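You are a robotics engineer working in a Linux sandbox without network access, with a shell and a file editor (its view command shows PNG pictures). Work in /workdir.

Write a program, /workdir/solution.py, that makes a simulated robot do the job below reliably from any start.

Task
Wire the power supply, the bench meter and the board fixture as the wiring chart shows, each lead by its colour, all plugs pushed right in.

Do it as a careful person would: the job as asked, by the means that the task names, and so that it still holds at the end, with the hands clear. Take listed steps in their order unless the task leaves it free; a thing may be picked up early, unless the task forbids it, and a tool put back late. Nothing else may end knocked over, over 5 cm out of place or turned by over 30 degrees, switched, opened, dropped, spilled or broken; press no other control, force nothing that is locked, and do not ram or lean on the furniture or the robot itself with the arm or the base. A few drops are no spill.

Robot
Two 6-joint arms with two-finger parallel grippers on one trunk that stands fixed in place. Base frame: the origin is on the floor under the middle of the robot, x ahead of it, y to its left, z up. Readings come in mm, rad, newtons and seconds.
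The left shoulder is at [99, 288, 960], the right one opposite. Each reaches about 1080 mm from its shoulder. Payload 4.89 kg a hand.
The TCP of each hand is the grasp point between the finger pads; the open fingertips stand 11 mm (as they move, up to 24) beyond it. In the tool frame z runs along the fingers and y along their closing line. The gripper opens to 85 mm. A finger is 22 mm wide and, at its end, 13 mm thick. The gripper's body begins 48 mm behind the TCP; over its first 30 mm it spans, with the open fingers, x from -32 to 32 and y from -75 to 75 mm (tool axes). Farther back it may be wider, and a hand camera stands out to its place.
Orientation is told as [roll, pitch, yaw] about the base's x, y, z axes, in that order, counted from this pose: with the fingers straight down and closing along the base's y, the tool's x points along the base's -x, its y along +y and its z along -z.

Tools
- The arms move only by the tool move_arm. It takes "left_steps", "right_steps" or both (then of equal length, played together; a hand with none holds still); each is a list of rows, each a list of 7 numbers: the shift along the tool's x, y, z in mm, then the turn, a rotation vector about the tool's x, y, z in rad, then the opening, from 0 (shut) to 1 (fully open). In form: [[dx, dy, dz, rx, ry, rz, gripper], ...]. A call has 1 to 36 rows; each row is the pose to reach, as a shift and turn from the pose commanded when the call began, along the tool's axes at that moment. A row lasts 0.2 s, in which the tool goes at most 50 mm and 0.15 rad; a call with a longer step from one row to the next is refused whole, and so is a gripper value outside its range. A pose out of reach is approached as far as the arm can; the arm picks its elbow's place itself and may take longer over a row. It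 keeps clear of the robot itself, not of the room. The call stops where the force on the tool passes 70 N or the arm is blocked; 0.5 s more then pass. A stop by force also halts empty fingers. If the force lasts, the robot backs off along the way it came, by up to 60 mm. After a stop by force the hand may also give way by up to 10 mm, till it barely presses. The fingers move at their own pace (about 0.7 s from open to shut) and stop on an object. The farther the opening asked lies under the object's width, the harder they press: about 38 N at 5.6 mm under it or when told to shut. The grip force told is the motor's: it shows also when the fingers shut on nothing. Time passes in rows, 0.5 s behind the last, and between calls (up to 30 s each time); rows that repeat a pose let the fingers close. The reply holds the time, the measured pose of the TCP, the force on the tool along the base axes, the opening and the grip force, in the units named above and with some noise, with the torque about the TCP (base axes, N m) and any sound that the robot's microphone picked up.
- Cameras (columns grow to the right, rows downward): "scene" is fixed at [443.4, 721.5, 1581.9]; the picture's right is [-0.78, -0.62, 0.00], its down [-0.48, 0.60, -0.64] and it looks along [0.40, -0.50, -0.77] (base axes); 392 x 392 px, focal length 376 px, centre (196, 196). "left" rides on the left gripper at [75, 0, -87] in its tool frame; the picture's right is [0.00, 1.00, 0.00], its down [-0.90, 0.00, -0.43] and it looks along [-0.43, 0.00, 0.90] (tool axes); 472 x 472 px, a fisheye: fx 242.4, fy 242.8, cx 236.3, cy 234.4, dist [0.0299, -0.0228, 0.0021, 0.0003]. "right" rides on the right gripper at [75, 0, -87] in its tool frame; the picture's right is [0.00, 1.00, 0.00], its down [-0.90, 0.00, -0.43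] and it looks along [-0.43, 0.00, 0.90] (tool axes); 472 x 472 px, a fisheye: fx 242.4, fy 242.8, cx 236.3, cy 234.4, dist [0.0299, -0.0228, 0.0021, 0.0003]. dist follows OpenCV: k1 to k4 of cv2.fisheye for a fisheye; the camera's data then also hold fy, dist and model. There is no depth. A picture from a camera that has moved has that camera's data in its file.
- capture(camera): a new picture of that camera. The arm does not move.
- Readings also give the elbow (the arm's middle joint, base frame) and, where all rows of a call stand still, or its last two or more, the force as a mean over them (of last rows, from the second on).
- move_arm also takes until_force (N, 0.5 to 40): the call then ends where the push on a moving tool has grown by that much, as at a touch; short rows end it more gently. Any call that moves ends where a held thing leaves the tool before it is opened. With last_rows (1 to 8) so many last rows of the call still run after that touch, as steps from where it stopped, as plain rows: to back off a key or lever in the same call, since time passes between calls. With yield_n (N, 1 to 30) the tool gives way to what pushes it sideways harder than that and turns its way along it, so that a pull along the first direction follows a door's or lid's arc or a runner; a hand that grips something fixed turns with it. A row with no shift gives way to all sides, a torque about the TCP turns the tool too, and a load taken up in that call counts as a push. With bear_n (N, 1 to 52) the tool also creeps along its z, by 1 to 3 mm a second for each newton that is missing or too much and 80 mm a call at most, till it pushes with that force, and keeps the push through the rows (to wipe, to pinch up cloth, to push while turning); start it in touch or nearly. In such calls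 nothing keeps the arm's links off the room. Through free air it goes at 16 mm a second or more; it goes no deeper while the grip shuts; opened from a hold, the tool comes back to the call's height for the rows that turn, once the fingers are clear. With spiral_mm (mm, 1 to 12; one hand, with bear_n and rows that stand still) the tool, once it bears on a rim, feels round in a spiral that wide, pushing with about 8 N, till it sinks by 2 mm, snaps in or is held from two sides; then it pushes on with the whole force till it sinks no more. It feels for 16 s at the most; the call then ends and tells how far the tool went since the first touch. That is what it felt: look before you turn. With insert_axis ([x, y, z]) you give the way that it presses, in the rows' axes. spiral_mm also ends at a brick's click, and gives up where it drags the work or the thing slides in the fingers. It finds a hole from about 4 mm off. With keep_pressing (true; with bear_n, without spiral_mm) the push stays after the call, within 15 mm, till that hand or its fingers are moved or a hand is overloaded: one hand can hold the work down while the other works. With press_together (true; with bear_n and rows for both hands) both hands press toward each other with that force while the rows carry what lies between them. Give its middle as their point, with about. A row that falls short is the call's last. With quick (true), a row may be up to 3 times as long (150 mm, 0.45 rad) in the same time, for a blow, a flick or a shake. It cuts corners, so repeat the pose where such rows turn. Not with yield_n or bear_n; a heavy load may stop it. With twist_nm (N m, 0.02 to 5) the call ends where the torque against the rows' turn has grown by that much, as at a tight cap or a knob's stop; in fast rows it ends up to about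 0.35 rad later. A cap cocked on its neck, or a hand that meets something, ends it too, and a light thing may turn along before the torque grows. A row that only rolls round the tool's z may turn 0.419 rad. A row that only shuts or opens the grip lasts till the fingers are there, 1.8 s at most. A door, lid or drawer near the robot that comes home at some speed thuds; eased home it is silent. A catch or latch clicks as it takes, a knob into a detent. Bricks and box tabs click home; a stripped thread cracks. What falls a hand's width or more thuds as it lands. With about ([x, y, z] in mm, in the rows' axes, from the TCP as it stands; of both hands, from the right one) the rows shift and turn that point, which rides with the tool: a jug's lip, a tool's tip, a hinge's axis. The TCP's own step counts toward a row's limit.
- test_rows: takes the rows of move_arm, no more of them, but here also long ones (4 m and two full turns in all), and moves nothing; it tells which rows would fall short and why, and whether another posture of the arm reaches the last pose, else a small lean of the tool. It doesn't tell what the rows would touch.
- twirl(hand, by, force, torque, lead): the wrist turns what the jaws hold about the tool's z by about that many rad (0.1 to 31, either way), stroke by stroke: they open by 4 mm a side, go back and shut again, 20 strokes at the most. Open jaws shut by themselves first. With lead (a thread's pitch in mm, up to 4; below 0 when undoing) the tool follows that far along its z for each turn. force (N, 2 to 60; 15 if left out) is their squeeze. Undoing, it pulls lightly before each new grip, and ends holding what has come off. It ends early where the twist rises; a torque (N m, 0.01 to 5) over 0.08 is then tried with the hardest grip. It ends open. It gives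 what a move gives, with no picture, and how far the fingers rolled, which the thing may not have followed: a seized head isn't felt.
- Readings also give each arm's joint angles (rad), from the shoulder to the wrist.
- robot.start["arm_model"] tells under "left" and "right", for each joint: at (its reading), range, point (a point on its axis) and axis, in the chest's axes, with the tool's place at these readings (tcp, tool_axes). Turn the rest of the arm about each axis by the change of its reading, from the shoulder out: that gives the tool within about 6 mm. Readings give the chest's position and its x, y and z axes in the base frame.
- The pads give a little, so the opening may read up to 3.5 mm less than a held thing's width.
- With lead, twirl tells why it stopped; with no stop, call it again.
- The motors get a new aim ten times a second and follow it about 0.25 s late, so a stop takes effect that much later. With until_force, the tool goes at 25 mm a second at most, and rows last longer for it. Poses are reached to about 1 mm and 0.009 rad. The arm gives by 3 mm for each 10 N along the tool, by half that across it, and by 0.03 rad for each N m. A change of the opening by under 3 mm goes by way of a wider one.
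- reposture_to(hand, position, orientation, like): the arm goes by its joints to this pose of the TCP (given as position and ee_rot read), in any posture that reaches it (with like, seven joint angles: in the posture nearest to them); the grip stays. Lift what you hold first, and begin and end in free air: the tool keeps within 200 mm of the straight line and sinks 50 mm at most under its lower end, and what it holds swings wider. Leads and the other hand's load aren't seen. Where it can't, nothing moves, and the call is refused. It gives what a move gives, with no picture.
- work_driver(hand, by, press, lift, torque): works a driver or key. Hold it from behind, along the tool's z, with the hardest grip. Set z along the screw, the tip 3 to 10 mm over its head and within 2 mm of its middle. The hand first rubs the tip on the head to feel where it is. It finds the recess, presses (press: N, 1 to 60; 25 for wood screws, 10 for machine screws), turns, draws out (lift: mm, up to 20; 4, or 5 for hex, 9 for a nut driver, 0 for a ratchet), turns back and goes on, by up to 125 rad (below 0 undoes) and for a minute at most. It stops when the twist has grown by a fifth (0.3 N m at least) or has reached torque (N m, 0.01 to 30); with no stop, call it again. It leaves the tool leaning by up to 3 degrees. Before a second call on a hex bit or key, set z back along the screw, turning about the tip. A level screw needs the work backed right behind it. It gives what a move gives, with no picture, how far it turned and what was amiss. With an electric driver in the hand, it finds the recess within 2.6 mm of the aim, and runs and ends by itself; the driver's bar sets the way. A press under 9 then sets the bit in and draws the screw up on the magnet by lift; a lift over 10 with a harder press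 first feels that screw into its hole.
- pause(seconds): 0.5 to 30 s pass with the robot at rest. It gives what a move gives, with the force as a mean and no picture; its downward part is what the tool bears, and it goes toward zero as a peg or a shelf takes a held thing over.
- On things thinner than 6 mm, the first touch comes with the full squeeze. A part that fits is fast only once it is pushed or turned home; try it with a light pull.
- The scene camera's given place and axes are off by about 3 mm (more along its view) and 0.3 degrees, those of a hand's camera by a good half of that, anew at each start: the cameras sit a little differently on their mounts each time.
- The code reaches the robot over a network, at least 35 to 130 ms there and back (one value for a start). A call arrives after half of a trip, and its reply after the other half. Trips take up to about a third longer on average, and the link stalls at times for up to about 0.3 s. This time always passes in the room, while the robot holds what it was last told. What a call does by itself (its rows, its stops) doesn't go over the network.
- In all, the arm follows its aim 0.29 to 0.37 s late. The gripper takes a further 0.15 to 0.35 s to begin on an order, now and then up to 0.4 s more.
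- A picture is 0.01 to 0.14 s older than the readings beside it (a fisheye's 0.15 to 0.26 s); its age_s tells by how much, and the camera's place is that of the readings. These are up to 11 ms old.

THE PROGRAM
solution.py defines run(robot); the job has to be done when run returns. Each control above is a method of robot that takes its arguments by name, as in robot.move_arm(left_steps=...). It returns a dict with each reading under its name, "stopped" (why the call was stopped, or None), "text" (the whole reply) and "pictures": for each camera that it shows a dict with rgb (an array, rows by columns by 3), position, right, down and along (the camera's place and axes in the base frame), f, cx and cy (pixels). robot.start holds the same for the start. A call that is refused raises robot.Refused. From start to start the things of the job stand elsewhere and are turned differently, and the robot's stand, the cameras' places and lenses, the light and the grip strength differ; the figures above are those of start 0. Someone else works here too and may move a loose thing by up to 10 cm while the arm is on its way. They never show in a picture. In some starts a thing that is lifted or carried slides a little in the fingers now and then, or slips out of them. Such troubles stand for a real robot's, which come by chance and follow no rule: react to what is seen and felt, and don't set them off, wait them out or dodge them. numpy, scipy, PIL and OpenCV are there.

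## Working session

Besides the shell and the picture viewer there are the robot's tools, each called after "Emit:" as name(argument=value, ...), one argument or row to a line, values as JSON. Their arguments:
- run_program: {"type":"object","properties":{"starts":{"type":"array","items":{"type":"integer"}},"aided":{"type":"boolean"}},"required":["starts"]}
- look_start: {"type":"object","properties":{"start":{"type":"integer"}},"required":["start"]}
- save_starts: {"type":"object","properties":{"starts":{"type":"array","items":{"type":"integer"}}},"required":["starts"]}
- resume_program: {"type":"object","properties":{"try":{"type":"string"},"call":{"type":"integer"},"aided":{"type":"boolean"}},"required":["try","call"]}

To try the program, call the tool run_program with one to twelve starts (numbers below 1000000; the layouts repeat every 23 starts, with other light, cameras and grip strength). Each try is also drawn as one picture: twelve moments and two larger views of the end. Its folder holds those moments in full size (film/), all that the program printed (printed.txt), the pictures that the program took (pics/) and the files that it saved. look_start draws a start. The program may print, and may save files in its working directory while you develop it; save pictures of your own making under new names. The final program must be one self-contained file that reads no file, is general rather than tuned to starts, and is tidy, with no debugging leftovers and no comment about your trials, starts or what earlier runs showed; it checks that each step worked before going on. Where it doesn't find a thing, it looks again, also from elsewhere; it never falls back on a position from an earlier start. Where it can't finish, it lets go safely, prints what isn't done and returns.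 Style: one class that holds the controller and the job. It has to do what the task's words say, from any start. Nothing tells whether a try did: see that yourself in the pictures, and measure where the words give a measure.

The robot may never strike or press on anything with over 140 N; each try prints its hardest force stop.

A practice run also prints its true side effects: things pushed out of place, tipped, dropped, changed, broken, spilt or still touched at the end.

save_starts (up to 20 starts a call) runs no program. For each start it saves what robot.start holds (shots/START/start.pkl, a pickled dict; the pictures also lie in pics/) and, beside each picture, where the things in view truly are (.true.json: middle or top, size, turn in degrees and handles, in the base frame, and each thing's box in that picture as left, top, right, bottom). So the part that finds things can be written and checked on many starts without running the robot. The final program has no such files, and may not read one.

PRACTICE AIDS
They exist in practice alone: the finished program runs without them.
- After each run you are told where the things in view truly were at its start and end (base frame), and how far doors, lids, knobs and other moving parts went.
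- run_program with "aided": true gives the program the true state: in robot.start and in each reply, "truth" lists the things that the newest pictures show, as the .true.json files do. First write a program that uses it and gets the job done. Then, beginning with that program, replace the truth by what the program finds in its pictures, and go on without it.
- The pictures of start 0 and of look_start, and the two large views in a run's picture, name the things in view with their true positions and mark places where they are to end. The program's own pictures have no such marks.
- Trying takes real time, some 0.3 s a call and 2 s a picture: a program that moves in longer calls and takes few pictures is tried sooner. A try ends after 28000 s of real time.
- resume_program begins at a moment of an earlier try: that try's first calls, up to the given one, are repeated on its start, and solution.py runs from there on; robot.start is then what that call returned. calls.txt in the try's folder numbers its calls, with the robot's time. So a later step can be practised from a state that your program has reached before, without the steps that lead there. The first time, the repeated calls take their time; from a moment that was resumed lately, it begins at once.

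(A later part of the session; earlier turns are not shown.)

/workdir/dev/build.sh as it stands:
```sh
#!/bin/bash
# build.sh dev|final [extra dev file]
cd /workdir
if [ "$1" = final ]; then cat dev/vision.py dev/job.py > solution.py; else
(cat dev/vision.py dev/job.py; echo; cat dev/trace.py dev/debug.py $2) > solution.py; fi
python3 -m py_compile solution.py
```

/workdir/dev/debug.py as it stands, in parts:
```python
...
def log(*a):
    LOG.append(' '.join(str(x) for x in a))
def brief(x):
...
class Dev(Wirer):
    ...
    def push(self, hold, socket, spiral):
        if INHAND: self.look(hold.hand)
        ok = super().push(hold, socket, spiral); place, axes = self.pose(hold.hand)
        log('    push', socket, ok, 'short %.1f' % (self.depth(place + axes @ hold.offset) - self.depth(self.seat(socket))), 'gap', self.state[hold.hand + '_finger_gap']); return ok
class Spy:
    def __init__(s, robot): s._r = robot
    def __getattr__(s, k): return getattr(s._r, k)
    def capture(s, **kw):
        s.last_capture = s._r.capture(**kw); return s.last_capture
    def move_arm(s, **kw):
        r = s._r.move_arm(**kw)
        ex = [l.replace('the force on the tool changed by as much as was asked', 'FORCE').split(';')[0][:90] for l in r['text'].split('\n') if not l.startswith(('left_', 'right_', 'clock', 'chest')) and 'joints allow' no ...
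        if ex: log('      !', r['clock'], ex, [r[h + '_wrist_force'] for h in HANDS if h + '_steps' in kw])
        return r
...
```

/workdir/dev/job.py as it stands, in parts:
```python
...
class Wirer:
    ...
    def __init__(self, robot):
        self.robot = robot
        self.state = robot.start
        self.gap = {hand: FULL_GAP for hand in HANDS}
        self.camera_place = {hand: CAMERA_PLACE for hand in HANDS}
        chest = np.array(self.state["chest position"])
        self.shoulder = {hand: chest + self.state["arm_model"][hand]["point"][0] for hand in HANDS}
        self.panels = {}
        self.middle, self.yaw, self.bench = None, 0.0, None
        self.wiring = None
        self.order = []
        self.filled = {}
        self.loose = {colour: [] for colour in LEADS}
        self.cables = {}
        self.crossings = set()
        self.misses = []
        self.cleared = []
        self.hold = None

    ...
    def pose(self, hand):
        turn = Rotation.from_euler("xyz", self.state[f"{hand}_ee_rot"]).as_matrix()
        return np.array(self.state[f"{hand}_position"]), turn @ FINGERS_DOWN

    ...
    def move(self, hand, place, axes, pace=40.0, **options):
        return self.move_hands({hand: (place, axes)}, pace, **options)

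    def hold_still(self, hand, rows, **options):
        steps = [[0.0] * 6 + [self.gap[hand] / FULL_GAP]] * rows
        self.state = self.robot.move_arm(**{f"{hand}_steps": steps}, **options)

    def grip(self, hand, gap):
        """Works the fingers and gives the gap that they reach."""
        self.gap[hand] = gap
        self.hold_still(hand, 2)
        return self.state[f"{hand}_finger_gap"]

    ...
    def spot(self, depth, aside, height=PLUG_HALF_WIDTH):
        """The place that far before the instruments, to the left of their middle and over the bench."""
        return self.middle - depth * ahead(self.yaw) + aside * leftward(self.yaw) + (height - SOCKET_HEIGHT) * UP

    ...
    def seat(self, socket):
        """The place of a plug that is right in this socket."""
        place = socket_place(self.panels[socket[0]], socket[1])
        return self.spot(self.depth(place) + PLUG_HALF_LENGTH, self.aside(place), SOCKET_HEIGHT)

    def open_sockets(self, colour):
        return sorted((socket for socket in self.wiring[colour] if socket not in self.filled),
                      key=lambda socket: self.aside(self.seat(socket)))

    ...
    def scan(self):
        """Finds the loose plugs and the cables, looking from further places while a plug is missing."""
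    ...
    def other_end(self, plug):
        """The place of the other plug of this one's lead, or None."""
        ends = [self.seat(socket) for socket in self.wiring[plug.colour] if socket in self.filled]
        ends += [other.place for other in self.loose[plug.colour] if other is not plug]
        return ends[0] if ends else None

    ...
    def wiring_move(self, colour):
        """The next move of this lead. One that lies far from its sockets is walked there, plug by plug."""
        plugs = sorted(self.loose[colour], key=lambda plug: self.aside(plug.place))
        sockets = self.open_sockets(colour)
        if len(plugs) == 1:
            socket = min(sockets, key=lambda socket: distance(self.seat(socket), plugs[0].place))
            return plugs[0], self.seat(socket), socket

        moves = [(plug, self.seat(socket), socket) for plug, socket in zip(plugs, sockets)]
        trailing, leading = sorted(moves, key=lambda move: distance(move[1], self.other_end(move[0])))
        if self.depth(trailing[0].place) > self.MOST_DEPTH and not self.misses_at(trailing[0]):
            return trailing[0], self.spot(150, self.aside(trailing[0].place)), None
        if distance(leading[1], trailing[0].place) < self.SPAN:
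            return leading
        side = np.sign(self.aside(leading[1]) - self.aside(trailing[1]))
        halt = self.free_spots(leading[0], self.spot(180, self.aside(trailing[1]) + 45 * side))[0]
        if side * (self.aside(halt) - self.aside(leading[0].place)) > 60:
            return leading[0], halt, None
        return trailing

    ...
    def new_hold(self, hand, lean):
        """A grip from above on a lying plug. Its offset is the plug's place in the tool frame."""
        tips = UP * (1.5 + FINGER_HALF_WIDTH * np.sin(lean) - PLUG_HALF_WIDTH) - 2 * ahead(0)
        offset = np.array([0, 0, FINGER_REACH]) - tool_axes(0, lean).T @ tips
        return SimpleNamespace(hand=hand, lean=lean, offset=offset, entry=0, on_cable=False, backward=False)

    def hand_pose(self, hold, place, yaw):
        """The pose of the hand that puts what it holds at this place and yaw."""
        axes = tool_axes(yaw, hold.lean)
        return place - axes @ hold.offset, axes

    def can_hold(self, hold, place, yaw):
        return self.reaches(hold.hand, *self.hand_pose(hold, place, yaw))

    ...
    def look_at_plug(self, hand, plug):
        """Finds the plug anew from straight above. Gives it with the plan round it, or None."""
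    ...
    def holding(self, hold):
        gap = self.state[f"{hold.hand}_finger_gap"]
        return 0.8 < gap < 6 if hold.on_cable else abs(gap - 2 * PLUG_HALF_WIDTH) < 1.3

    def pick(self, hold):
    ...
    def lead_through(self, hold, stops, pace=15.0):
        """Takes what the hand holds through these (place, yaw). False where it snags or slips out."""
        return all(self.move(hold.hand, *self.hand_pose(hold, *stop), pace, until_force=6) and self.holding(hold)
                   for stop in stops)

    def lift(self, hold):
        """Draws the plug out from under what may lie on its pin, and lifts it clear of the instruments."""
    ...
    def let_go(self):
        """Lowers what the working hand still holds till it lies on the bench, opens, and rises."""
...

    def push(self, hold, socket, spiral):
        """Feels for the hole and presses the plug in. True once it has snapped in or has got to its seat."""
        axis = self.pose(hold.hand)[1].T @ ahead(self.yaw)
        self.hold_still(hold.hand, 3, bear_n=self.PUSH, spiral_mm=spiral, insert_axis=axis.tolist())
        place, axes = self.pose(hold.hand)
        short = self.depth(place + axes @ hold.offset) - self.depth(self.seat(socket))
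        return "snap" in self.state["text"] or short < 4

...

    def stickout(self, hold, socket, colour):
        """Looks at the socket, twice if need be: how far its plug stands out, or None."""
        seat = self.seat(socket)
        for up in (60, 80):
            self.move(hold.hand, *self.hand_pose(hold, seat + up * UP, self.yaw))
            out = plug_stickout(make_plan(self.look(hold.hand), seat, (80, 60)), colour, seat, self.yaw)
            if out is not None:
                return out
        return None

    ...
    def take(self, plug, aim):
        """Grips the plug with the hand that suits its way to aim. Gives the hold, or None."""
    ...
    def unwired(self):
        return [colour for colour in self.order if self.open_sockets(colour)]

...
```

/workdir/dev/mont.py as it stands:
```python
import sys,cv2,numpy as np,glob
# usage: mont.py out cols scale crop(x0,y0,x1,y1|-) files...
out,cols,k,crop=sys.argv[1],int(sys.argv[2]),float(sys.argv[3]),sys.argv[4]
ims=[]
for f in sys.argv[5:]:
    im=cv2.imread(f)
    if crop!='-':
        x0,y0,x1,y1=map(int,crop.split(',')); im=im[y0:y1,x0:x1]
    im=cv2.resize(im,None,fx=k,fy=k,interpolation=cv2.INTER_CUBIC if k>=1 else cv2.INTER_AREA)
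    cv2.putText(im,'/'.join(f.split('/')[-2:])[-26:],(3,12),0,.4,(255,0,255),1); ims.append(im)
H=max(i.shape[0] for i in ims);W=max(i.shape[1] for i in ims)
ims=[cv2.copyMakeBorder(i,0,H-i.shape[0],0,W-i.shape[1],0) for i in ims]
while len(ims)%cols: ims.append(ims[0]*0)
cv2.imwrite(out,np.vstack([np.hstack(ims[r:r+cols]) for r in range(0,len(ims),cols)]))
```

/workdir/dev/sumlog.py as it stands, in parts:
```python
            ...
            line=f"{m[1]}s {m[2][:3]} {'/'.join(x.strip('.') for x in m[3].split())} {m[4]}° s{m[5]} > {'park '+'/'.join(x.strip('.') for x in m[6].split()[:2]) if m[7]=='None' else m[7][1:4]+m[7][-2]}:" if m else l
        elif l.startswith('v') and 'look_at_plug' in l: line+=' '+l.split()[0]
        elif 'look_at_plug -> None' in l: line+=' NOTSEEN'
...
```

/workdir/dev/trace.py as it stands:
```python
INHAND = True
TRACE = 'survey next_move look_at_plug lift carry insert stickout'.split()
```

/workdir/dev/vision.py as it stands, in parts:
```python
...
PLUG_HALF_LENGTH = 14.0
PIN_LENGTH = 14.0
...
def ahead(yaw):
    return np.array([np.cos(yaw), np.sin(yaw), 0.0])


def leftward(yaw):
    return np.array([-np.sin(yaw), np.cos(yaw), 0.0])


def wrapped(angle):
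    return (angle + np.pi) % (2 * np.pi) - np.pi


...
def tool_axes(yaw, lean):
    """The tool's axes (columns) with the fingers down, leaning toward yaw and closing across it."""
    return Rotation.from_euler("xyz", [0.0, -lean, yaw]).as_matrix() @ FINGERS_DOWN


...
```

```bash
cd /workdir && python3 dev/sumlog.py runs/013_start* | cut -c1-230
```

```text
== runs/013_start14
27s survey -> True 34s bla 743/59 -26° s0.98 > park 743/111: v011 L e-24 g13.2 f
75s red 815/42 -32° s0.97 > park 815/-150: v014 R g13.0
114s yel 756/269 12° s0.94 > park 756/430: v017 L e12 g12.7
153s bla 748/148 13° s0.95 > boa0: v020 L g13.2 o-0
203s bla 814/210 12° s0.99 > pow2: v025 L g13.2 o0
252s red 782/-70 -32° s1.00 > park 689/180: v030 R g13.2
294s red 720/-102 -27° s1.00 > ben1: v033 L g13.2 o-2
350s red 697/201 12° s0.95 > pow1: v038 L g13.2 o0
401s yel 779/400 32° s0.93 > park 704/50: v043 L g13.2
448s yel 702/387 55° s0.96 > ben2: v046 L g13.0 v047 OFF[3.3, 0.4, -0.5] t95 {505.1 [ touch: [3.5, -1.5, 1.5]] [[-10.8, 17.6, -2.4]]} PUSHFAIL  short 4.6 gap 13.0 v048 OFF[4.4, 0.9, -0.5] t95 o-0
530s yel 717/25 -9° s0.99 > boa1: v052 L g13.2 o0 o-1 o-0 o1 o-1 o0 o1
== runs/013_start16
30s survey -> True 37s bla 826/-13 9° s0.95 > park 826/102: v011 R g13.2
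75s red 803/32 11° s1.00 > park 803/-101: v014 L g13.3
119s yel 765/322 -21° s0.98 > park 765/479: v017 L g13.4
160s bla 798/156 -17° s1.00 > pow2: v020 L g13.1 o-1
216s bla 783/103 -27° s0.99 > boa0: v025 L g13.0 o-0
265s red 775/-91 -6° s0.97 > park 689/239: v030 R g13.1 {287.6 [5 : the held thing left the tool] [[0.1, 0.6, 0.6]]} CARRYFAIL
297s red 757/-36 8° s0.99 > park 689/239: v033 R g12.7
341s red 767/-55 -34° s1.00 > ben1: v036 L g13.0 v037 OFF[3.5, -0.1, -6.3] t113 {386.3 [ touch: [9.0, -0.2, 4.7]] [[-0.3, 0.5, 2.8]]} PUSHFAIL  short 4.7 gap 13.2 v038 OFF[2.1, -0.1, -6.2] t111 {405.7 [ touch: [5.1, 3.2, 6.7], 3 :
422s red 698/255 11° s1.00 > pow1: v043 L g12.8 o-1
475s red 847/200 7° s0.97 > ben1: v048 L g13.1 o-0
524s yel 751/459 4° s0.98 > park 704/99: v053 L g13.4
572s yel 769/404 39° s0.98 > ben2: v056 L e24 g13.3 o0
631s yel 715/77 -6° s0.97 > boa1: v061 L g12.6 o-0 o1 o-2 o-0 o0 o-0 o-0
== runs/013_start19
30s survey -> True 36s red 833/-68 -8° s0.98 > park 832/-219: v011 R g13.3
75s yel 728/172 32° s0.99 > park 729/331: v014 L g12.6 f
114s bla 822/-148 2° s1.00 > boa0: v017 R g13.0 o0
158s bla 826/25 -3° s0.98 > pow2: v022 L g13.4 o0
209s red 777/-188 -13° s1.00 > park 690/91: v027 R g13.2
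252s red 770/-202 -35° s1.00 > ben1: v030 R g12.9 o0
303s red 694/108 15° s0.99 > pow1: v035 L g12.7 o0
354s yel 635/310 -9° s0.99 > park 704/-49: v040 L g13.3
401s yel 663/107 105° s0.97 > ben2: v043 L g13.2 o0
451s yel 729/-67 -69° s0.84 > boa1: v048 R e12 g13.2 v049 OFF[-6.6, -0.0, 6.3] t88 {492.0 [ touch: [11.1, 0.1, -2.9]] [[-2.7, 0.2, 2.0]]} o4 {502.7 [heard: snap] [[-21.4, 0.1, 3.4]]} o0 o1 o0 o-0 o0 o-0 o0
== runs/013_start20
29s survey -> True 37s bla 713/-2 -19° s0.91 > park 713/93: v011 R g12.8
74s red 812/23 -21° s0.99 > park 812/-100: v014 L g13.0 f
116s yel 722/310 20° s0.91 > park 722/480: v017 L g12.9
156s bla 772/166 -21° s1.00 > pow2: v020 L g12.9 o0
210s bla 724/110 -39° s0.99 > boa0: v025 L g13.2 o-0
257s red 776/-82 -23° s0.99 > park 690/240: v030 R g13.3
300s red 724/-79 -46° s0.99 > ben1: v033 L g12.9 o0
359s red 694/256 18° s0.96 > pow1: v038 L g13.3 o0
416s yel 659/474 4° s0.98 > park 735/474: v043 L g13.0
452s yel 734/433 44° s0.87 > park 705/100: v046 L g12.9
497s yel 708/430 52° s0.90 > ben2: v049 L g13.2 o1
552s yel 715/72 -12° s0.98 > boa1: v054 L g12.8 o1 o0 o0 o0 o2 o0 o-0
== runs/013_start4
28s survey -> True 35s yel 733/194 -33° s0.93 > park 734/320: v011 L g13.5
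74s yel 823/337 -32° s0.96 > park 823/430: v014 L g13.1 f
112s bla 819/81 6° s0.96 > boa0: v017 L g12.9 o0
161s bla 798/247 27° s0.96 > pow2: v022 L g13.1 spiral[14.7, -2.3, -1.0] o0
210s red 801/-132 34° s0.99 > park 690/190: v027 R g12.9
255s red 761/-113 -38° s1.00 > ben1: v030 L g13.1 o-1
311s red 697/207 13° s0.99 > pow1: v035 L g12.5 o-0
364s yel 678/305 -12° s0.99 > park 704/50: v040 L g13.2
408s yel 738/369 45° s0.98 > ben2: v043 L g13.3 v044 OFF[0.5, -0.2, -0.2] t94 o-0
464s yel 718/25 -7° s0.98 > boa1: v048 L g13.2 o0 o0 o-0 o0 o0 o0 o0
== runs/013_start9
28s survey -> True 35s yel 786/187 32° s0.92 > park 786/330: v011 L g13.0
75s red 715/-85 32° s1.00 > park 715/-132: v014 R e-24 g13.1
114s bla 797/106 11° s1.00 > pow2: v017 L g13.3 o-0
163s bla 831/-57 -15° s1.00 > boa0: v022 R g13.1 o-0
212s red 722/-128 6° s0.99 > park 689/90: v027 R g13.1
254s red 778/-203 -32° s1.00 > ben1: v030 R g13.2 v031 OFF[3.2, -0.8, -0.9] t95 o0
312s red 695/105 12° s0.99 > pow1: v035 L g13.2 o-0
366s yel 779/327 47° s0.89 > park 704/-50: v040 L g13.2
415s yel 685/291 59° s0.90 > ben2: v043 L g13.0 o0
474s yel 715/-76 -9° s0.92 > boa1: v048 R g12.7 o-0 o-0 o-1 o-0 o0 o0 o-0
```

```bash
cd /workdir && awk '/^341s next_move/,/^422s next_move/' runs/013_start16/log.txt | cut -c1-260; awk '/^448s next_move/,/^530s next_move/' runs/013_start14/log.txt | cut -c1-260;  R=runs/013_start16; python3 dev/mont.py /tmp/m.png 4 1.6 110,60,360,330 $R/v034.jpg $R/v037.jpg $R/v038.jpg $R/v039.jpg $R/v044.jpg $R/v048.jpg runs/013_start19/v049.jpg runs/013_start14/v047.jpg
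```

```text
341s next_move -> [<red [767. -55.] -34 s1.00> [871. 189. 780.] [bench meter 1]]
    v036 left look_at_plug
351s look_at_plug -> [<red [769. -56.] -34 s1.00> <..>]
359s pick <left lean10 e0> True gap 13.0
363s lift -> True
373s carry -> True
    v037 left push inhand [ 3.5 -0.1 -6.3] tilt 113 gap 13.0 F [-0.1, -0.4, 0.3]
      ! 386.3 ['the left tool went since the first touch: [9.0, -0.2, 4.7]'] [[-0.3, 0.5, 2.8]]
    push ('bench meter', 1) False short 4.7 gap 13.2
    v038 left push inhand [ 2.1 -0.1 -6.2] tilt 111 gap 13.2 F [-0.4, 0.1, -0.2]
      ! 405.7 ['the left tool went since the first touch: [5.1, 3.2, 6.7]', 'stopped in row 3 (left hand): the held thing left the tool'] [[-0.1, 0.4, -0.4]]
    push ('bench meter', 1) True short 3.3 gap 0.0
406s insert -> True
    v039 left stickout
    v040 left stickout
412s stickout -> None
    v041 left scan
422s scan [[<red [698. 255.] 11 s1.00> <red [847. 196.] 27 s0.98>] [] [<yellow [749. 458.] 5 s0.97> <yellow [826. 480.] -28 s0.97>]] {('red', 'black')}
422s next_move -> [<red [698. 255.] 11 s1.00> [870. 389. 780.] [power supply 1]]
448s next_move -> [<yellow [702. 387.] 55 s0.96> [870.  95. 780.] [bench meter 2]]
    v046 left look_at_plug
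455s look_at_plug -> [<yellow [701. 386.] 54 s1.00> <..>]
464s pick <left lean10 e0> True gap 13.0
467s lift -> True
480s carry -> True
    v047 left push inhand [ 3.3  0.4 -0.5] tilt 95 gap 12.7 F [0.0, -0.5, -0.5]
      ! 505.1 ['the left tool went since the first touch: [3.5, -1.5, 1.5]'] [[-10.8, 17.6, -2.4]]
    push ('bench meter', 2) False short 4.6 gap 13.0
    v048 left push inhand [ 4.4  0.9 -0.5] tilt 95 gap 12.4 F [-0.1, -0.2, -0.4]
      ! 516.9 ['the left tool went since the first touch: [11.0, 0.0, 2.8]', 'heard: snap'] [[-3.6, 0.5, 1.4]]
    push ('bench meter', 2) True short 1.0 gap 12.4
517s insert -> True
    v049 left stickout
521s stickout -> -0.50
    v050 left scan
530s scan [[] [] [<yellow [717.  25.] -9 s0.99>]] 
530s next_move -> [<yellow [717.  25.] -9 s0.99> [870. -60. 780.] [board fixture 1]]
```

View /tmp/m.png

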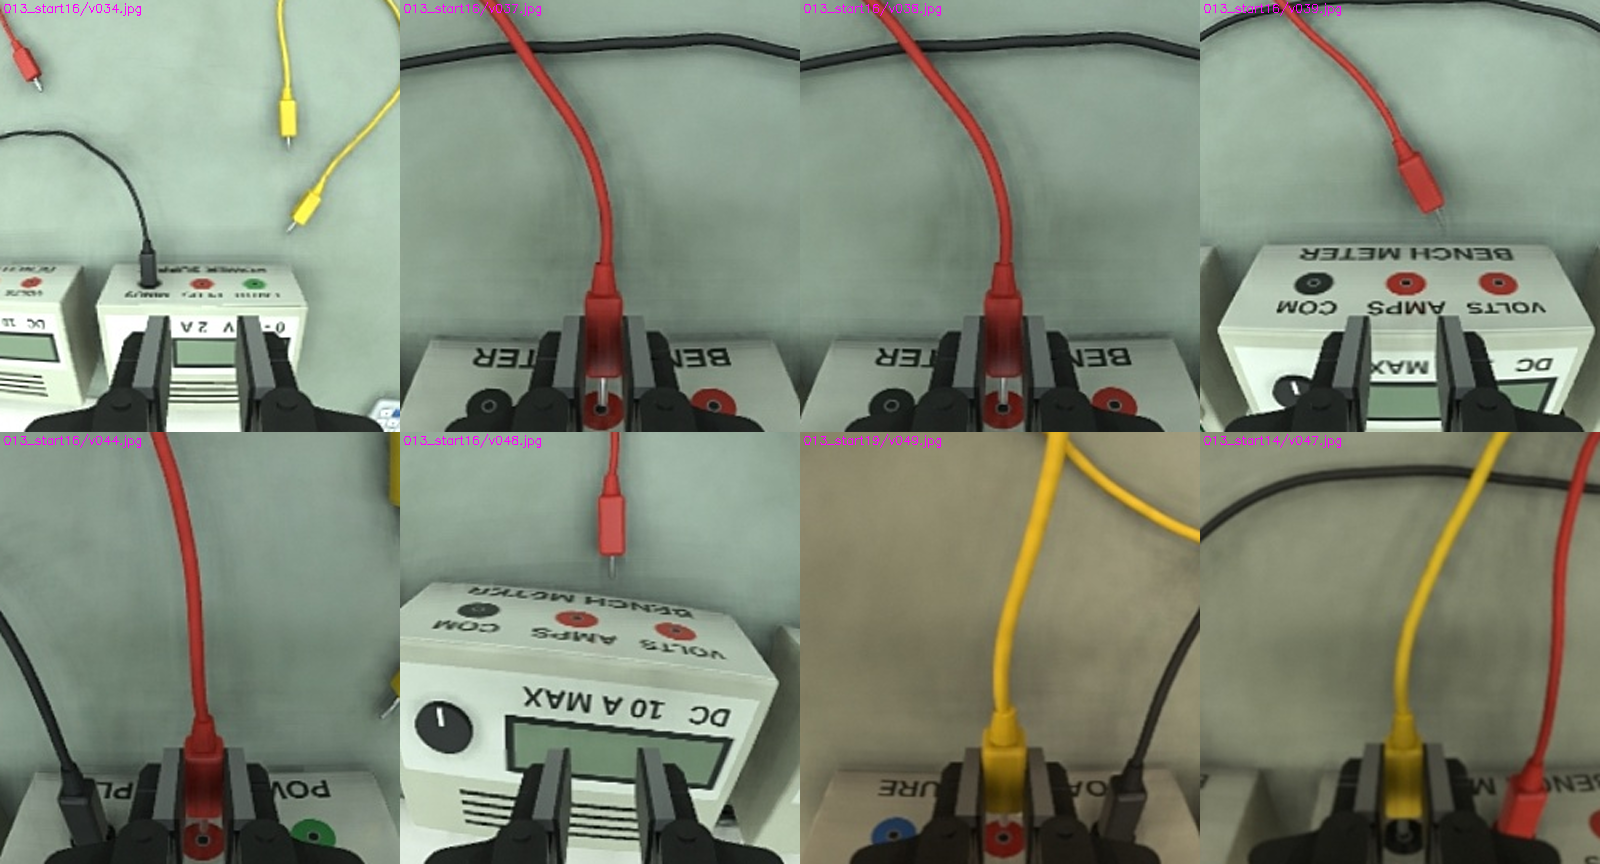

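```bash
cd /workdir && python3 - <<'EOF'
import glob,re,numpy as np
S=[];N=[]
for f in sorted(glob.glob('runs/01[0-3]_*/log.txt')):
    L=open(f).read().split('\n')
    for i,l in enumerate(L):
        if l.strip().startswith('push'):
            sh=float(re.search(r'short (\S+)',l)[1]); snap='snap' in L[i-1]
            o=next((x.split('-> ')[1] for x in L[i+1:i+6] if 'stickout ->' in x),None)
            ih=next((x.split('inhand')[1][:32] for x in L[i-3:i][::-1] if 'inhand' in x),'')
            (S if snap else N).append((sh,o,f[5:-8],ih,L[i-1][-60:]))
print(len(S),np.percentile([s[0] for s in S],[0,5,50,95,100]), np.percentile([float(s[1]) for s in S if s[1] not in(None,'None')],[0,5,50,95,100]))
for n in N: print(n)
EOF
```

```text
115 [-4.9  -2.23  0.2   2.3   4.1 ] [-2.5 -1.   0.5  1.5  2.5]
(1.8, '0.50', '011_start2', ' [ 3.6 -0.4 -0.8] tilt 90 gap 13', "ince the first touch: [0.3, -0.3, 0.1]'] [[-9.5, -7.6, 3.3]]")
(8.9, None, '011_start5', ' [-2.6  0.5  6.2] tilt 98 gap 12', "ce the first touch: [-0.1, -4.7, -3.1]'] [[-7.3, -3.4, 2.4]]")
(8.0, None, '011_start5', ' [-3.3 -0.2  6.3] tilt 98 gap 12', "since the first touch: [0.0, -0.7, 6.7]'] [[-8.7, 3.1, 0.9]]")
(-4.2, '15.00', '012_start14', ' [-16.1  -0.4   0.8] tilt 89 gap', "nce the first touch: [-0.4, -2.2, 5.6]'] [[-10.7, 3.4, 2.6]]")
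(4.3, None, '012_start8', ' [ 2.2 -0.7 -3.1] tilt 106 gap 1', "ce the first touch: [12.2, 0.5, -0.4]'] [[-0.6, -0.9, -1.4]]")
(3.1, '4.00', '012_start8', ' [ 3.9  0.  -4.7] tilt 106 gap 1', "ince the first touch: [12.2, 0.3, 0.6]'] [[-0.9, 0.0, -0.6]]")
(4.6, None, '013_start14', ' [ 3.3  0.4 -0.5] tilt 95 gap 12', "ce the first touch: [3.5, -1.5, 1.5]'] [[-10.8, 17.6, -2.4]]")
(4.7, None, '013_start16', ' [ 3.5 -0.1 -6.3] tilt 113 gap 1', "since the first touch: [9.0, -0.2, 4.7]'] [[-0.3, 0.5, 2.8]]")
(3.3, 'None', '013_start16', ' [ 2.1 -0.1 -6.2] tilt 111 gap 1', "ft hand): the held thing left the tool'] [[-0.1, 0.4, -0.4]]")
(-5.2, '3.50', '013_start19', ' [-6.6 -0.   6.3] tilt 88 gap 12', "ince the first touch: [11.1, 0.1, -2.9]'] [[-2.7, 0.2, 2.0]]")
```

```bash
cd /workdir && grep -B6 -A4 "0.3, -0.3, 0.1" runs/011_start2/log.txt | cut -c1-220; grep -B5 -A12 "short 8.9" runs/011_start5/log.txt | cut -c1-220
```

```text
      ! 465.5 ['the left tool went since the first touch: [7.1, -0.5, 1.5]', 'heard: snap'] [[-3.2, 0.6, 1.9]]
    push ('bench meter', 2) True short 1.8 gap 12.6
466s insert -> True
    v045 left stickout
469s stickout -> 2.50
    v046 left push inhand [ 3.6 -0.4 -0.8] tilt 90 gap 13.2 F [-0.5, -3.7, 0.7]
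      ! 493.3 ['the left tool went since the first touch: [0.3, -0.3, 0.1]'] [[-9.5, -7.6, 3.3]]
    push ('bench meter', 2) True short 1.8 gap 13.2
    v047 left stickout
497s stickout -> 0.50
    v048 left scan
459s look_at_plug -> [<yellow [726. 269.] 22 s0.97> <..>]
469s pick <left lean10 e12> True gap 12.8
482s carry -> True
    v053 left push inhand [-2.6  0.5  6.2] tilt 98 gap 12.8 F [0.5, -0.4, 0.7]
      ! 506.7 ['the left tool went since the first touch: [-0.1, -4.7, -3.1]'] [[-7.3, -3.4, 2.4]]
    push ('bench meter', 2) False short 8.9 gap 12.8
    v054 left push inhand [-3.3 -0.2  6.3] tilt 98 gap 12.8 F [0.3, 0.9, -0.5]
      ! 531.4 ['the left tool went since the first touch: [0.0, -0.7, 6.7]'] [[-8.7, 3.1, 0.9]]
    push ('bench meter', 2) False short 8.0 gap 12.8
536s insert -> False
    v055 left scan
549s scan [[] [] [<yellow [715. -12.] 5 s0.99> <yellow [780.  45.] -25 s0.79>]]
549s next_move -> [<yellow [715. -12.] 5 s0.99> [ 871. -111.  780.] [board fixture 1]]
    v057 right look_at_plug
555s look_at_plug -> [<yellow [713. -13.] 6 s1.00> <..>]
564s pick <right lean10 e0> True gap 12.7
574s carry -> True
    v058 right push inhand [ 3.4 -1.1  1.3] tilt 90 gap 12.7 F [-0.3, 0.5, -0.5]
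```

```bash
cd /workdir && python3 - <<'EOF'
p='dev/job.py'; s=open(p).read()
def rep(a,b):
    global s
    assert s.count(a)==1,(s.count(a),a)
    s=s.replace(a,b)
a=s.index('    def push(self, hold, socket, spiral):'); b=s.index('    def stickout(')
s=s[:a]+'''    def push(self, hold, socket):
        """Feels for the hole and presses the plug in. True once it has snapped in or has got to its seat."""
        axis = self.pose(hold.hand)[1].T @ ahead(self.yaw)
        spiral = 9 if socket in self.tried else 5
        self.tried.add(socket)
        self.hold_still(hold.hand, 3, bear_n=self.PUSH, spiral_mm=spiral, insert_axis=axis.tolist())
        place, axes = self.pose(hold.hand)
        short = self.depth(place + axes @ hold.offset) - self.depth(self.seat(socket))
        return "snap" in self.state["text"] or (self.holding(hold) and abs(short) < 2)

    def insert(self, hold, socket):
        """Puts the plug into the socket. Where that fails, it is drawn back, to be laid down and gripped anew."""
        def before(gap):
            return self.seat(socket) - (PIN_LENGTH + gap) * ahead(self.yaw), self.yaw

        if self.lead_through(hold, [before(25)], 8):
            self.lead_through(hold, [before(5)], 4)
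            if self.holding(hold) and self.push(hold, socket):
                return True
            self.move(hold.hand, *self.hand_pose(hold, *before(25)), 5)
        self.lead_through(hold, [before(self.LANE - PIN_LENGTH - PLUG_HALF_LENGTH)])
        return False

'''+s[b:]
rep('''        self.filled = {}
''','''        self.filled = {}
        self.tried = set()
''')
rep('''        plugs = sorted(self.loose[colour], key=lambda plug: self.aside(plug.place))
        sockets = self.open_sockets(colour)
''','''        left = leftward(self.yaw) + sum(leftward(plug.yaw) for plug in self.loose[colour]) / 2
        plugs = sorted(self.loose[colour], key=lambda plug: plug.place @ left)
        sockets = self.open_sockets(colour)
''')
open(p,'w').write(s)
p='dev/debug.py'; s=open(p).read()
rep('''    def push(self, hold, socket, spiral):''','''    def push(self, hold, socket):''')
rep('''super().push(hold, socket, spiral)''','''super().push(hold, socket)''')
rep('''class Spy:''','''    rng = None; messes = 0
    def next_move(self):
        if MESS:
            if self.rng is None: self.rng = np.random.default_rng(int(sum(self.robot.start['left_position']) * 10) + MESS)
            while self.messes < 3 and self.rng.random() < 0.3 and any(self.loose.values()):
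                self.messes += 1; self.mess(); self.scan()
        out = super().next_move(); log(f"{self.state['clock']:.0f}s next_move", '->', brief(out)); return out
    def mess(self):
        R = self.rng
        cs = [c for c in self.unwired() if self.loose[c]]
        c = cs[0] if R.random() < 0.6 else cs[R.integers(len(cs))]
        plug = self.loose[c][R.integers(len(self.loose[c]))]
        kind = R.choice(['turn', 'reverse', 'face'])
        depth = R.uniform(45, 70) if kind == 'face' else R.uniform(110, 200)
        aside = self.aside(plug.place) + R.uniform(-100, 100)
        end = self.other_end(plug)
        if kind == 'face': aside = self.aside(self.seat(self.open_sockets(c)[0])) + R.uniform(-40, 40)
        if end is not None: aside = np.clip(aside, self.aside(end) - 270, self.aside(end) + 270)
        aim = self.spot(depth, aside, 45 if kind != 'face' else 55)
        sign = R.choice([-1, 1]); yaw = sign * {'turn': R.uniform(1, 2.3), 'reverse': 2.3, 'face': R.uniform(0, 1.2)}[kind]
        log(f"{self.state['clock']:.0f}s MESS", kind, brief(plug), brief(aim), round(yaw * 57.3))
        hold = self.take(plug, aim)
        if hold and not hold.on_cable and not hold.backward and self.lift(hold) and self.can_hold(hold, aim, yaw):
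            self.lead_through(hold, [(self.spot(max(depth, 100), aside, 55), (yaw + hold.yaw) / 2), (aim, yaw)])
            if kind == 'face': self.grip(hold.hand, self.APPROACH_GAP)
            self.let_go()
            if kind == 'reverse':
                plug.place = self.spot(depth, aside); plug.yaw = yaw
                self.move(hold.hand, self.pose(hold.hand)[0], tool_axes(0, 0.1))
                seen = self.look_at_plug(hold.hand, plug)
                if seen and abs(seen[0].yaw) > 1.4:
                    h = self.hold = self.new_hold(hold.hand, self.LEANS[0]); h.place, h.yaw, h.backward = seen[0].place, wrapped(seen[0].yaw + np.pi), True
                    self.move(hold.hand, self.pose(hold.hand)[0], tool_axes(0, 0.1))
                    if self.pick(h) and self.lift(h): self.lead_through(h, [(aim, sign * R.uniform(0, 0.6))])
        self.let_go()
        log(f"{self.state['clock']:.0f}s MESSEND")
class Spy:''')
open(p,'w').write(s)
open('dev/trace.py','w').write("INHAND = True\nMESS = 1\nTRACE = 'survey look_at_plug lift carry insert stickout'.split()\n")
p='dev/sumlog.py'; s=open(p).read()
rep('''        elif l.startswith('v') and 'look_at_plug' in l''','''        elif ' MESS ' in l:
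            if line: print(line)
            line=l
        elif l.startswith('v') and 'look_at_plug' in l''')
open(p,'w').write(s)
EOF
dev/build.sh dev
```

```text
(no output)
```

Emit:
run_program(
  starts=[11,12,15,17,18,21],
  aided=true,
)

```text
start 11: the program ran to its end; ended at 772 s after 410 calls; force stops 0; side effects: none; picture: runs/014_start11/film.png
truly, at the start (base frame, mm): yellow test lead middle [685.0, 342.0, 743.0]; yellow test plug middle [766.0, 462.0, 746.0], turned -70.0 degrees; yellow test plug middle [825.0, 303.0, 746.0], turned -70.0 degrees; black test lead middle [624.0, 74.0, 742.0]; black test plug middle [685.0, 206.0, 746.0], turned -61.0 degrees; black test plug middle [768.0, 58.0, 746.0], turned -61.0 degrees; red test lead middle [725.0, -159.0, 743.0]; red test plug middle [816.0, -46.0, 746.0], turned -75.0 degrees; red test plug middle [862.0, -209.0, 746.0], turned -74.0 degrees
truly, at the end (base frame, mm): yellow test lead middle [756.0, 13.0, 758.0]; yellow test plug middle [872.0, 95.0, 780.0], turned -90.0 degrees; yellow test plug middle [872.0, -60.0, 780.0], turned -90.0 degrees; black test lead middle [781.0, 138.0, 756.0]; black test plug middle [872.0, 294.0, 780.0], turned -89.0 degrees; black test plug middle [872.0, -15.0, 780.0], turned -90.0 degrees; red test lead middle [759.0, 238.0, 758.0]; red test plug middle [872.0, 340.0, 780.0], turned -90.0 degrees; red test plug middle [872.0, 140.0, 780.0], turned -90.0 degrees
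Done: all six plugs are right in.

start 12: the program ran to its end; ended at 649 s after 345 calls; force stops 0; side effects: none; picture: runs/014_start12/film.png
truly, at the start (base frame, mm): yellow test lead middle [727.0, 482.0, 743.0]; yellow test plug middle [858.0, 544.0, 746.0], turned -100.0 degrees; yellow test plug middle [827.0, 377.0, 746.0], turned -100.0 degrees; black test lead middle [618.0, 219.0, 742.0]; black test plug middle [757.0, 262.0, 746.0], turned -109.0 degrees; black test plug middle [702.0, 101.0, 746.0], turned -109.0 degrees; red test lead middle [698.0, -185.0, 743.0]; red test plug middle [751.0, -50.0, 746.0], turned -57.0 degrees; red test plug middle [843.0, -193.0, 746.0], turned -57.0 degrees
truly, at the end (base frame, mm): yellow test lead middle [756.0, 69.0, 758.0]; yellow test plug middle [872.0, 145.0, 780.0], turned -90.0 degrees; yellow test plug middle [872.0, -10.0, 780.0], turned -90.0 degrees; black test lead middle [781.0, 191.0, 756.0]; black test plug middle [872.0, 344.0, 780.0], turned -90.0 degrees; black test plug middle [872.0, 35.0, 780.0], turned -90.0 degrees; red test lead middle [759.0, 287.0, 758.0]; red test plug middle [872.0, 390.0, 780.0], turned -90.0 degrees; red test plug middle [872.0, 190.0, 780.0], turned -90.0 degrees
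Done: all six plugs are right in.

start 15: the program ran to its end; ended at 878 s after 475 calls; force stops 0; side effects: none; picture: runs/014_start15/film.png
truly, at the start (base frame, mm): yellow test lead middle [625.0, 425.0, 742.0]; yellow test plug middle [750.0, 499.0, 746.0], turned -95.0 degrees; yellow test plug middle [734.0, 330.0, 746.0], turned -95.0 degrees; black test lead middle [636.0, 188.0, 742.0]; black test plug middle [778.0, 222.0, 746.0], turned -112.0 degrees; black test plug middle [713.0, 65.0, 746.0], turned -112.0 degrees; red test lead middle [717.0, -50.0, 743.0]; red test plug middle [837.0, 32.0, 746.0], turned -91.0 degrees; red test plug middle [833.0, -137.0, 746.0], turned -91.0 degrees
truly, at the end (base frame, mm): yellow test lead middle [756.0, 69.0, 758.0]; yellow test plug middle [872.0, 145.0, 780.0], turned -90.0 degrees; yellow test plug middle [872.0, -10.0, 780.0], turned -90.0 degrees; black test lead middle [783.0, 194.0, 764.0]; black test plug middle [872.0, 35.0, 780.0], turned -90.0 degrees; black test plug middle [872.0, 345.0, 780.0], turned -90.0 degrees; red test lead middle [759.0, 289.0, 757.0]; red test plug middle [872.0, 390.0, 780.0], turned -90.0 degrees; red test plug middle [872.0, 190.0, 780.0], turned -90.0 degrees
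Done: all six plugs are right in.

start 17: the program ran to its end; ended at 651 s after 366 calls; force stops 0; side effects: none; picture: runs/014_start17/film.png
truly, at the start (base frame, mm): yellow test lead middle [667.0, 300.0, 743.0]; yellow test plug middle [807.0, 340.0, 746.0], turned -110.0 degrees; yellow test plug middle [749.0, 180.0, 746.0], turned -110.0 degrees; black test lead middle [626.0, 57.0, 742.0]; black test plug middle [771.0, 66.0, 746.0], turned -122.0 degrees; black test plug middle [681.0, -78.0, 746.0], turned -122.0 degrees; red test lead middle [689.0, -221.0, 743.0]; red test plug middle [773.0, -102.0, 746.0], turned -71.0 degrees; red test plug middle [828.0, -263.0, 746.0], turned -71.0 degrees
truly, at the end (base frame, mm): yellow test lead middle [756.0, -80.0, 758.0]; yellow test plug middle [872.0, -5.0, 780.0], turned -90.0 degrees; yellow test plug middle [872.0, -160.0, 780.0], turned -90.0 degrees; black test lead middle [781.0, 40.0, 756.0]; black test plug middle [872.0, 195.0, 780.0], turned -90.0 degrees; black test plug middle [872.0, -115.0, 780.0], turned -90.0 degrees; red test lead middle [759.0, 138.0, 758.0]; red test plug middle [872.0, 240.0, 780.0], turned -90.0 degrees; red test plug middle [872.0, 40.0, 780.0], turned -90.0 degrees
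Done: all six plugs are right in.

start 18: the program ran to its end; ended at 647 s after 355 calls; force stops 0; side effects: none; picture: runs/014_start18/film.png
truly, at the start (base frame, mm): yellow test lead middle [708.0, 460.0, 743.0]; yellow test plug middle [853.0, 454.0, 746.0], turned -128.0 degrees; yellow test plug middle [747.0, 320.0, 746.0], turned -128.0 degrees; black test lead middle [706.0, 121.0, 743.0]; black test plug middle [821.0, 209.0, 746.0], turned -88.0 degrees; black test plug middle [826.0, 39.0, 746.0], turned -88.0 degrees; red test lead middle [692.0, -206.0, 743.0]; red test plug middle [767.0, -81.0, 746.0], turned -67.0 degrees; red test plug middle [834.0, -237.0, 746.0], turned -67.0 degrees
truly, at the end (base frame, mm): yellow test lead middle [756.0, 19.0, 758.0]; yellow test plug middle [872.0, 95.0, 780.0], turned -90.0 degrees; yellow test plug middle [872.0, -60.0, 780.0], turned -90.0 degrees; black test lead middle [781.0, 140.0, 756.0]; black test plug middle [872.0, 295.0, 780.0], turned -90.0 degrees; black test plug middle [872.0, -15.0, 780.0], turned -90.0 degrees; red test lead middle [760.0, 242.0, 757.0]; red test plug middle [872.0, 340.0, 780.0], turned -90.0 degrees; red test plug middle [872.0, 140.0, 780.0], turned -90.0 degrees
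Done: all six plugs are right in.

start 21: the program ran to its end; ended at 668 s after 361 calls; force stops 0; side effects: none; picture: runs/014_start21/film.png
truly, at the start (base frame, mm): yellow test lead middle [656.0, 377.0, 743.0]; yellow test plug middle [767.0, 471.0, 746.0], turned -85.0 degrees; yellow test plug middle [780.0, 302.0, 746.0], turned -85.0 degrees; black test lead middle [669.0, 90.0, 743.0]; black test plug middle [748.0, 212.0, 746.0], turned -69.0 degrees; black test plug middle [810.0, 53.0, 746.0], turned -69.0 degrees; red test lead middle [726.0, -173.0, 743.0]; red test plug middle [828.0, -69.0, 746.0], turned -80.0 degrees; red test plug middle [856.0, -237.0, 746.0], turned -80.0 degrees
truly, at the end (base frame, mm): yellow test lead middle [756.0, 20.0, 758.0]; yellow test plug middle [872.0, 95.0, 780.0], turned -90.0 degrees; yellow test plug middle [872.0, -60.0, 780.0], turned -90.0 degrees; black test lead middle [781.0, 140.0, 756.0]; black test plug middle [872.0, 295.0, 780.0], turned -90.0 degrees; black test plug middle [872.0, -15.0, 780.0], turned -91.0 degrees; red test lead middle [759.0, 238.0, 758.0]; red test plug middle [872.0, 340.0, 780.0], turned -90.0 degrees; red test plug middle [872.0, 140.0, 780.0], turned -90.0 degrees
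Done: all six plugs are right in.
```

```bash
cd /workdir && python3 dev/sumlog.py runs/014_start* | cut -c1-260
```

```text
== runs/014_start11
27s survey -> True 35s yel 823/302 19° s0.91 > park 822/429: v011 L g12.9
76s bla 766/57 28° s1.00 > boa0: v014 L g13.2 v015 OFF[4.4, 0.7, -4.1] t90 spiral[15.1, 1.0, 5.0] o-2
126s bla 685/205 46° s0.88 > pow2: v019 L g13.3 o2
177s red 813/-48 16° s1.00 > park 689/189: v024 R g13.1
220s MESS face <red [693. 190.] 27 s1.00> [815. 165. 795.] -50 v027 L g13.1
257s red 771/-89 -55° s1.00 > ben1: v030 L g13.1 o0
310s MESS reverse <yellow [777. 410.] 20 s0.95> [713. 428. 785.] -132 v035 L g13.4 v036 L e0 BACK g13.3
391s MESS face <red [833. 171.] -26 s0.97> [827. 341. 795.] 11 v039 L g13.0
435s red 837/344 12° s1.00 > pow1: v042 L g13.2 o0
482s yel 722/431 -144° s0.96 > park 705/49: v047 L e0 BACK g13.2
522s yel 705/428 -54° s0.99 > park 705/49: v050 L g12.9
572s yel 748/362 43° s0.97 > ben2: v053 L g13.3 v054 OFF[2.6, 0.3, -4.6] t108 {618.5 [ touch: [11.3, 0.7, 2.5]] [[-0.9, 0.3, 1.8]]} PUSHFAIL  short 4.6 gap 13.0 INSFAIL f
642s yel 710/34 5° s0.91 > boa1: v057 L g13.3 o0
695s yel 679/128 46° s0.89 > ben2: v062 L g13.0 o0 o-1 o-2 o1 o1 o0 o0
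== runs/014_start12
28s survey -> True 35s MESS reverse <black [699. 101.] -19 s0.93> [721.  68. 785.] 132 v011 L g12.8 v012 NOTSEEN
84s yel 826/378 -11° s0.97 > park 826/479: v015 L g13.3
127s bla 743/227 56° s0.89 > pow2: v018 L g12.9 o0
186s bla 781/114 -19° s1.00 > boa0: v023 L g13.0 o-0
236s red 749/-51 32° s1.00 > park 690/229: v028 R g12.9 f
281s MESS face <red [750. -76.] -40 s1.00> [831. 159. 795.] -32 v031 L e-12 g13.0
328s MESS reverse <red [820. 162.] 17 s0.99> [724. 117. 785.] 132 v034 L g13.1 LIFTFAIL
361s red 694/244 2° s0.96 > pow1: v037 L g13.0 o0
416s red 805/167 -12° s0.99 > ben1: v042 L g12.8 o1
463s yel 779/479 4° s0.95 > park 705/99: v047 L g13.5
513s yel 755/406 43° s0.97 > ben2: v050 L e12 g12.9 o0
570s yel 717/75 -5° s0.99 > boa1: v055 L g12.7 o0 o1 o-0 o0 o-0 o0 o0
== runs/014_start15
29s survey -> True 37s MESS face <black [710.  65.] -23 s0.90> [835.  46. 795.] -24 v011 L e-12 g12.7
78s MESS turn <black [776. 222.] -20 s0.94> [705. 183. 785.] 59 v014 L g13.1
116s MESS face <black [713. 191.] 14 s0.94> [835.  -5. 795.] -37 v017 L g12.7
158s red 836/33 1° s0.97 > park 836/-69: v020 L e36 g13.2 {180.1 [4 : the held thing left the tool] [[1.2, 0.1, 0.6]]} LIFTFAIL
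191s bla 819/2 -74° s1.00 > park 819/106: v023 L g12.6 {225.0 [heard: thud] [[0.5, -0.4, -0.8]]}
232s bla 766/12 -73° s0.96 > park 767/115: v026 L e12 g13.2 {263.4 [heard: thud] [[0.0, 0.3, -0.3]]}
276s bla 755/18 -65° s0.99 > park 755/114: v031 L e12 g13.1 {307.6 [heard: thud] [[0.3, -0.8, 0.5]]}
314s bla 743/5 -65° s0.75 > park 743/114: v034 L g13.5 {344.2 [heard: thud] [[1.0, 0.0, -0.2]]}
351s red 833/45 6° s0.99 > park 833/-100: v037 L e12 g13.1
396s yel 733/329 -6° s0.97 > park 733/480: v040 L g12.5
434s bla 689/-76 -90° s0.82 > boa0: v043 R g13.3 o2
483s bla 783/44 41° s0.98 > pow2: v048 L g13.3 o-0
544s red 782/-90 -26° s0.99 > park 690/240: v053 R g12.9
588s red 769/-61 -37° s1.00 > ben1: v056 L g12.8 o-0
644s red 696/259 19° s0.99 > pow1: v061 L g13.4 o-0
698s yel 738/449 15° s0.97 > park 705/100: v066 L g13.2
745s yel 718/429 50° s0.99 > ben2: v069 L g13.1 v070 OFF[-1.8, -1.0, -0.2] t90 o0
802s yel 715/77 -4° s0.99 > boa1: v074 L g13.3 o0 o2 o0 o0 o0 o-0 o0
== runs/014_start17
29s survey -> True 36s MESS turn <black [770.  67.] -32 s1.00> [723. -18. 785.] -100 v011 L g13.2
76s MESS reverse <yellow [748. 181.] -20 s0.98> [756. 152. 785.] 132 v014 L g13.3 v015 NOTSEEN
120s MESS turn <black [725. -20.] -88 s0.93> [722.  64. 785.] 102 v018 R g12.8 {148.0 [8 : FORCE] [[-1.1, -0.2, 0.1]]} {151.7 [heard: thud] [[-0.1, -0.2, -0.8]]}
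159s red 771/-102 19° s0.98 > park 771/-250: v021 R g13.3
197s yel 799/197 72° s0.98 > park 799/329: v024 L g13.1
238s bla 679/-91 12° s0.99 > boa0: v027 R g13.3 o-1
284s bla 706/75 54° s0.92 > pow2: v032 L g13.5 o-0
333s red 764/-230 -6° s0.99 > park 689/80: v037 R g13.2
377s red 775/-206 -32° s1.00 > ben1: v040 R g13.4 o-0
428s red 699/106 19° s0.99 > pow1: v045 L g13.5 o0
484s yel 689/301 3° s0.99 > park 704/-50: v050 L g13.3
529s yel 751/267 43° s0.98 > ben2: v053 L g13.0 o1
582s yel 716/-73 -3° s0.98 > boa1: v058 R g12.8 o-0 o-1 o-0 o0 o2 o-0 o1
== runs/014_start18
29s survey -> True 37s yel 746/322 -39° s0.96 > park 747/431: v011 L g12.9
75s MESS reverse <black [824.  39.] 2 s1.00> [761.  87. 785.] -132 v014 L g13.0 v015
125s bla 824/216 -69° s0.99 > pow2: v018 L g13.3 o0
175s bla 761/84 -41° s1.00 > boa0: v023 L g12.8 o1
225s red 765/-82 24° s1.00 > park 691/181: v028 R g12.6
267s red 749/-124 -41° s1.00 > ben1: v031 L g13.0 o-0
321s MESS reverse <red [698. 200.] 10 s0.94> [696. 260. 785.] 132 v036 L g13.5 {351.5 [heard: thud] [[0.6, 0.0, -0.3]]} v037 v038
369s MESS turn <red [671. 281.] 65 s1.00> [758. 304. 785.] 119 v041 L g12.5
409s red 750/321 51° s0.98 > pow1: v044 L g12.9 o-0
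456s yel 751/429 0° s0.93 > park 705/51: v049 L g13.2
505s yel 773/362 39° s0.97 > ben2: v052 L e24 g13.0 o0
563s yel 717/27 -6° s0.99 > boa1: v057 L g13.2 o0 o0 o2 o-0 o0 o0 o0
== runs/014_start21
28s survey -> True 35s yel 778/301 4° s0.93 > park 778/430: v011 L g12.4
74s bla 807/52 19° s1.00 > boa0: v014 L g13.0 o-0
123s bla 746/211 30° s0.94 > pow2: v019 L g12.9 v020 OFF[4.7, -1.2, -4.9] t92 spiral[15.8, 0.7, 4.4] o0
175s MESS face <red [ 854. -238.] 7 s0.86> [821. 169. 795.] -42 v024 R20 g13.4
208s red 825/-69 9° s0.99 > park 689/180: v027 R g12.7 LIFTFAIL
238s MESS turn <yellow [778. 419.] 19 s0.90> [741. 448. 785.] 81 v030 L g13.2
275s MESS face <red [788. -71.] 4 s1.00> [816.  30. 795.] 19 v033 R g13.1
309s red 819/28 13° s0.97 > park 704/200: v036 L g13.1
354s red 736/-115 -46° s0.99 > ben1: v039 L g13.4 v040 OFF[2.6, -0.2, -1.3] t95 spiral[16.3, 0.5, 3.6] o-2
414s red 709/211 3° s0.93 > pow1: v044 L g12.9 o-0
475s yel 741/446 76° s0.90 > park 705/50: v049 L g13.2
525s yel 724/380 51° s0.94 > ben2: v052 L g13.0 o-0
585s yel 716/26 -6° s0.96 > boa1: v057 L g12.5 o0 o0 o-0 o-0 o0 o-1 o-1
```

```bash
cd /workdir && awk '/^208s next_move/,/^238s MESS/' runs/014_start21/log.txt | cut -c1-220; awk '/^328s MESS/,/^361s next_move/' runs/014_start12/log.txt | cut -c1-220; grep -n "^2[12][0-9]\|  *2[12][0-9]\." runs/014_start21/calls.txt | head -0; head -3 runs/014_start21/calls.txt | cut -c1-200; R=runs/014_start15; python3 dev/mont.py /tmp/m.png 4 1.0 40,0,472,300 $R/v019.jpg $R/v020.jpg $R/v022.jpg $R/v023.jpg $R/v025.jpg $R/v026.jpg $R/v031.jpg $R/v034.jpg $R/v036.jpg $R/v039.jpg $R/v043.jpg $R/v047.jpg
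```

```text
208s next_move -> [<red [825. -69.] 9 s0.99> [689. 180. 746.] None]
    v027 right look_at_plug
214s look_at_plug -> [<red [826. -69.] 10 s1.00> <..>]
222s pick <right lean10 e0> True gap 12.7
228s lift -> False
    v028 left scan
238s scan [[<red [788. -71.] 4 s0.99> <red [ 786. -241.] 7 s0.86>] [] [<yellow [778. 419.] 19 s0.90> <yellow [764. 473.] -11 s0.83>]] 
238s MESS turn <yellow [778. 419.] 19 s0.90> [741. 448. 785.] 81
328s MESS reverse <red [820. 162.] 17 s0.99> [724. 117. 785.] 132
    v034 left look_at_plug
337s look_at_plug -> [<red [823. 162.] 18 s1.00> <..>]
346s pick <left lean10 e0> True gap 13.1
350s lift -> False
354s MESSEND
    v035 left scan
361s scan [[<red [804. 165.] 28 s0.98> <red [694. 244.] 2 s0.96>] [] [<yellow [780. 479.] 3 s0.96> <yellow [856. 546.] -15 s0.92>]] {('red', 'black')}
361s next_move -> [<red [694. 244.] 2 s0.96> [872. 389. 780.] [power supply 1]]
1 1.6 s move_arm
2 2.7 s pause
3 2.8 s capture
```

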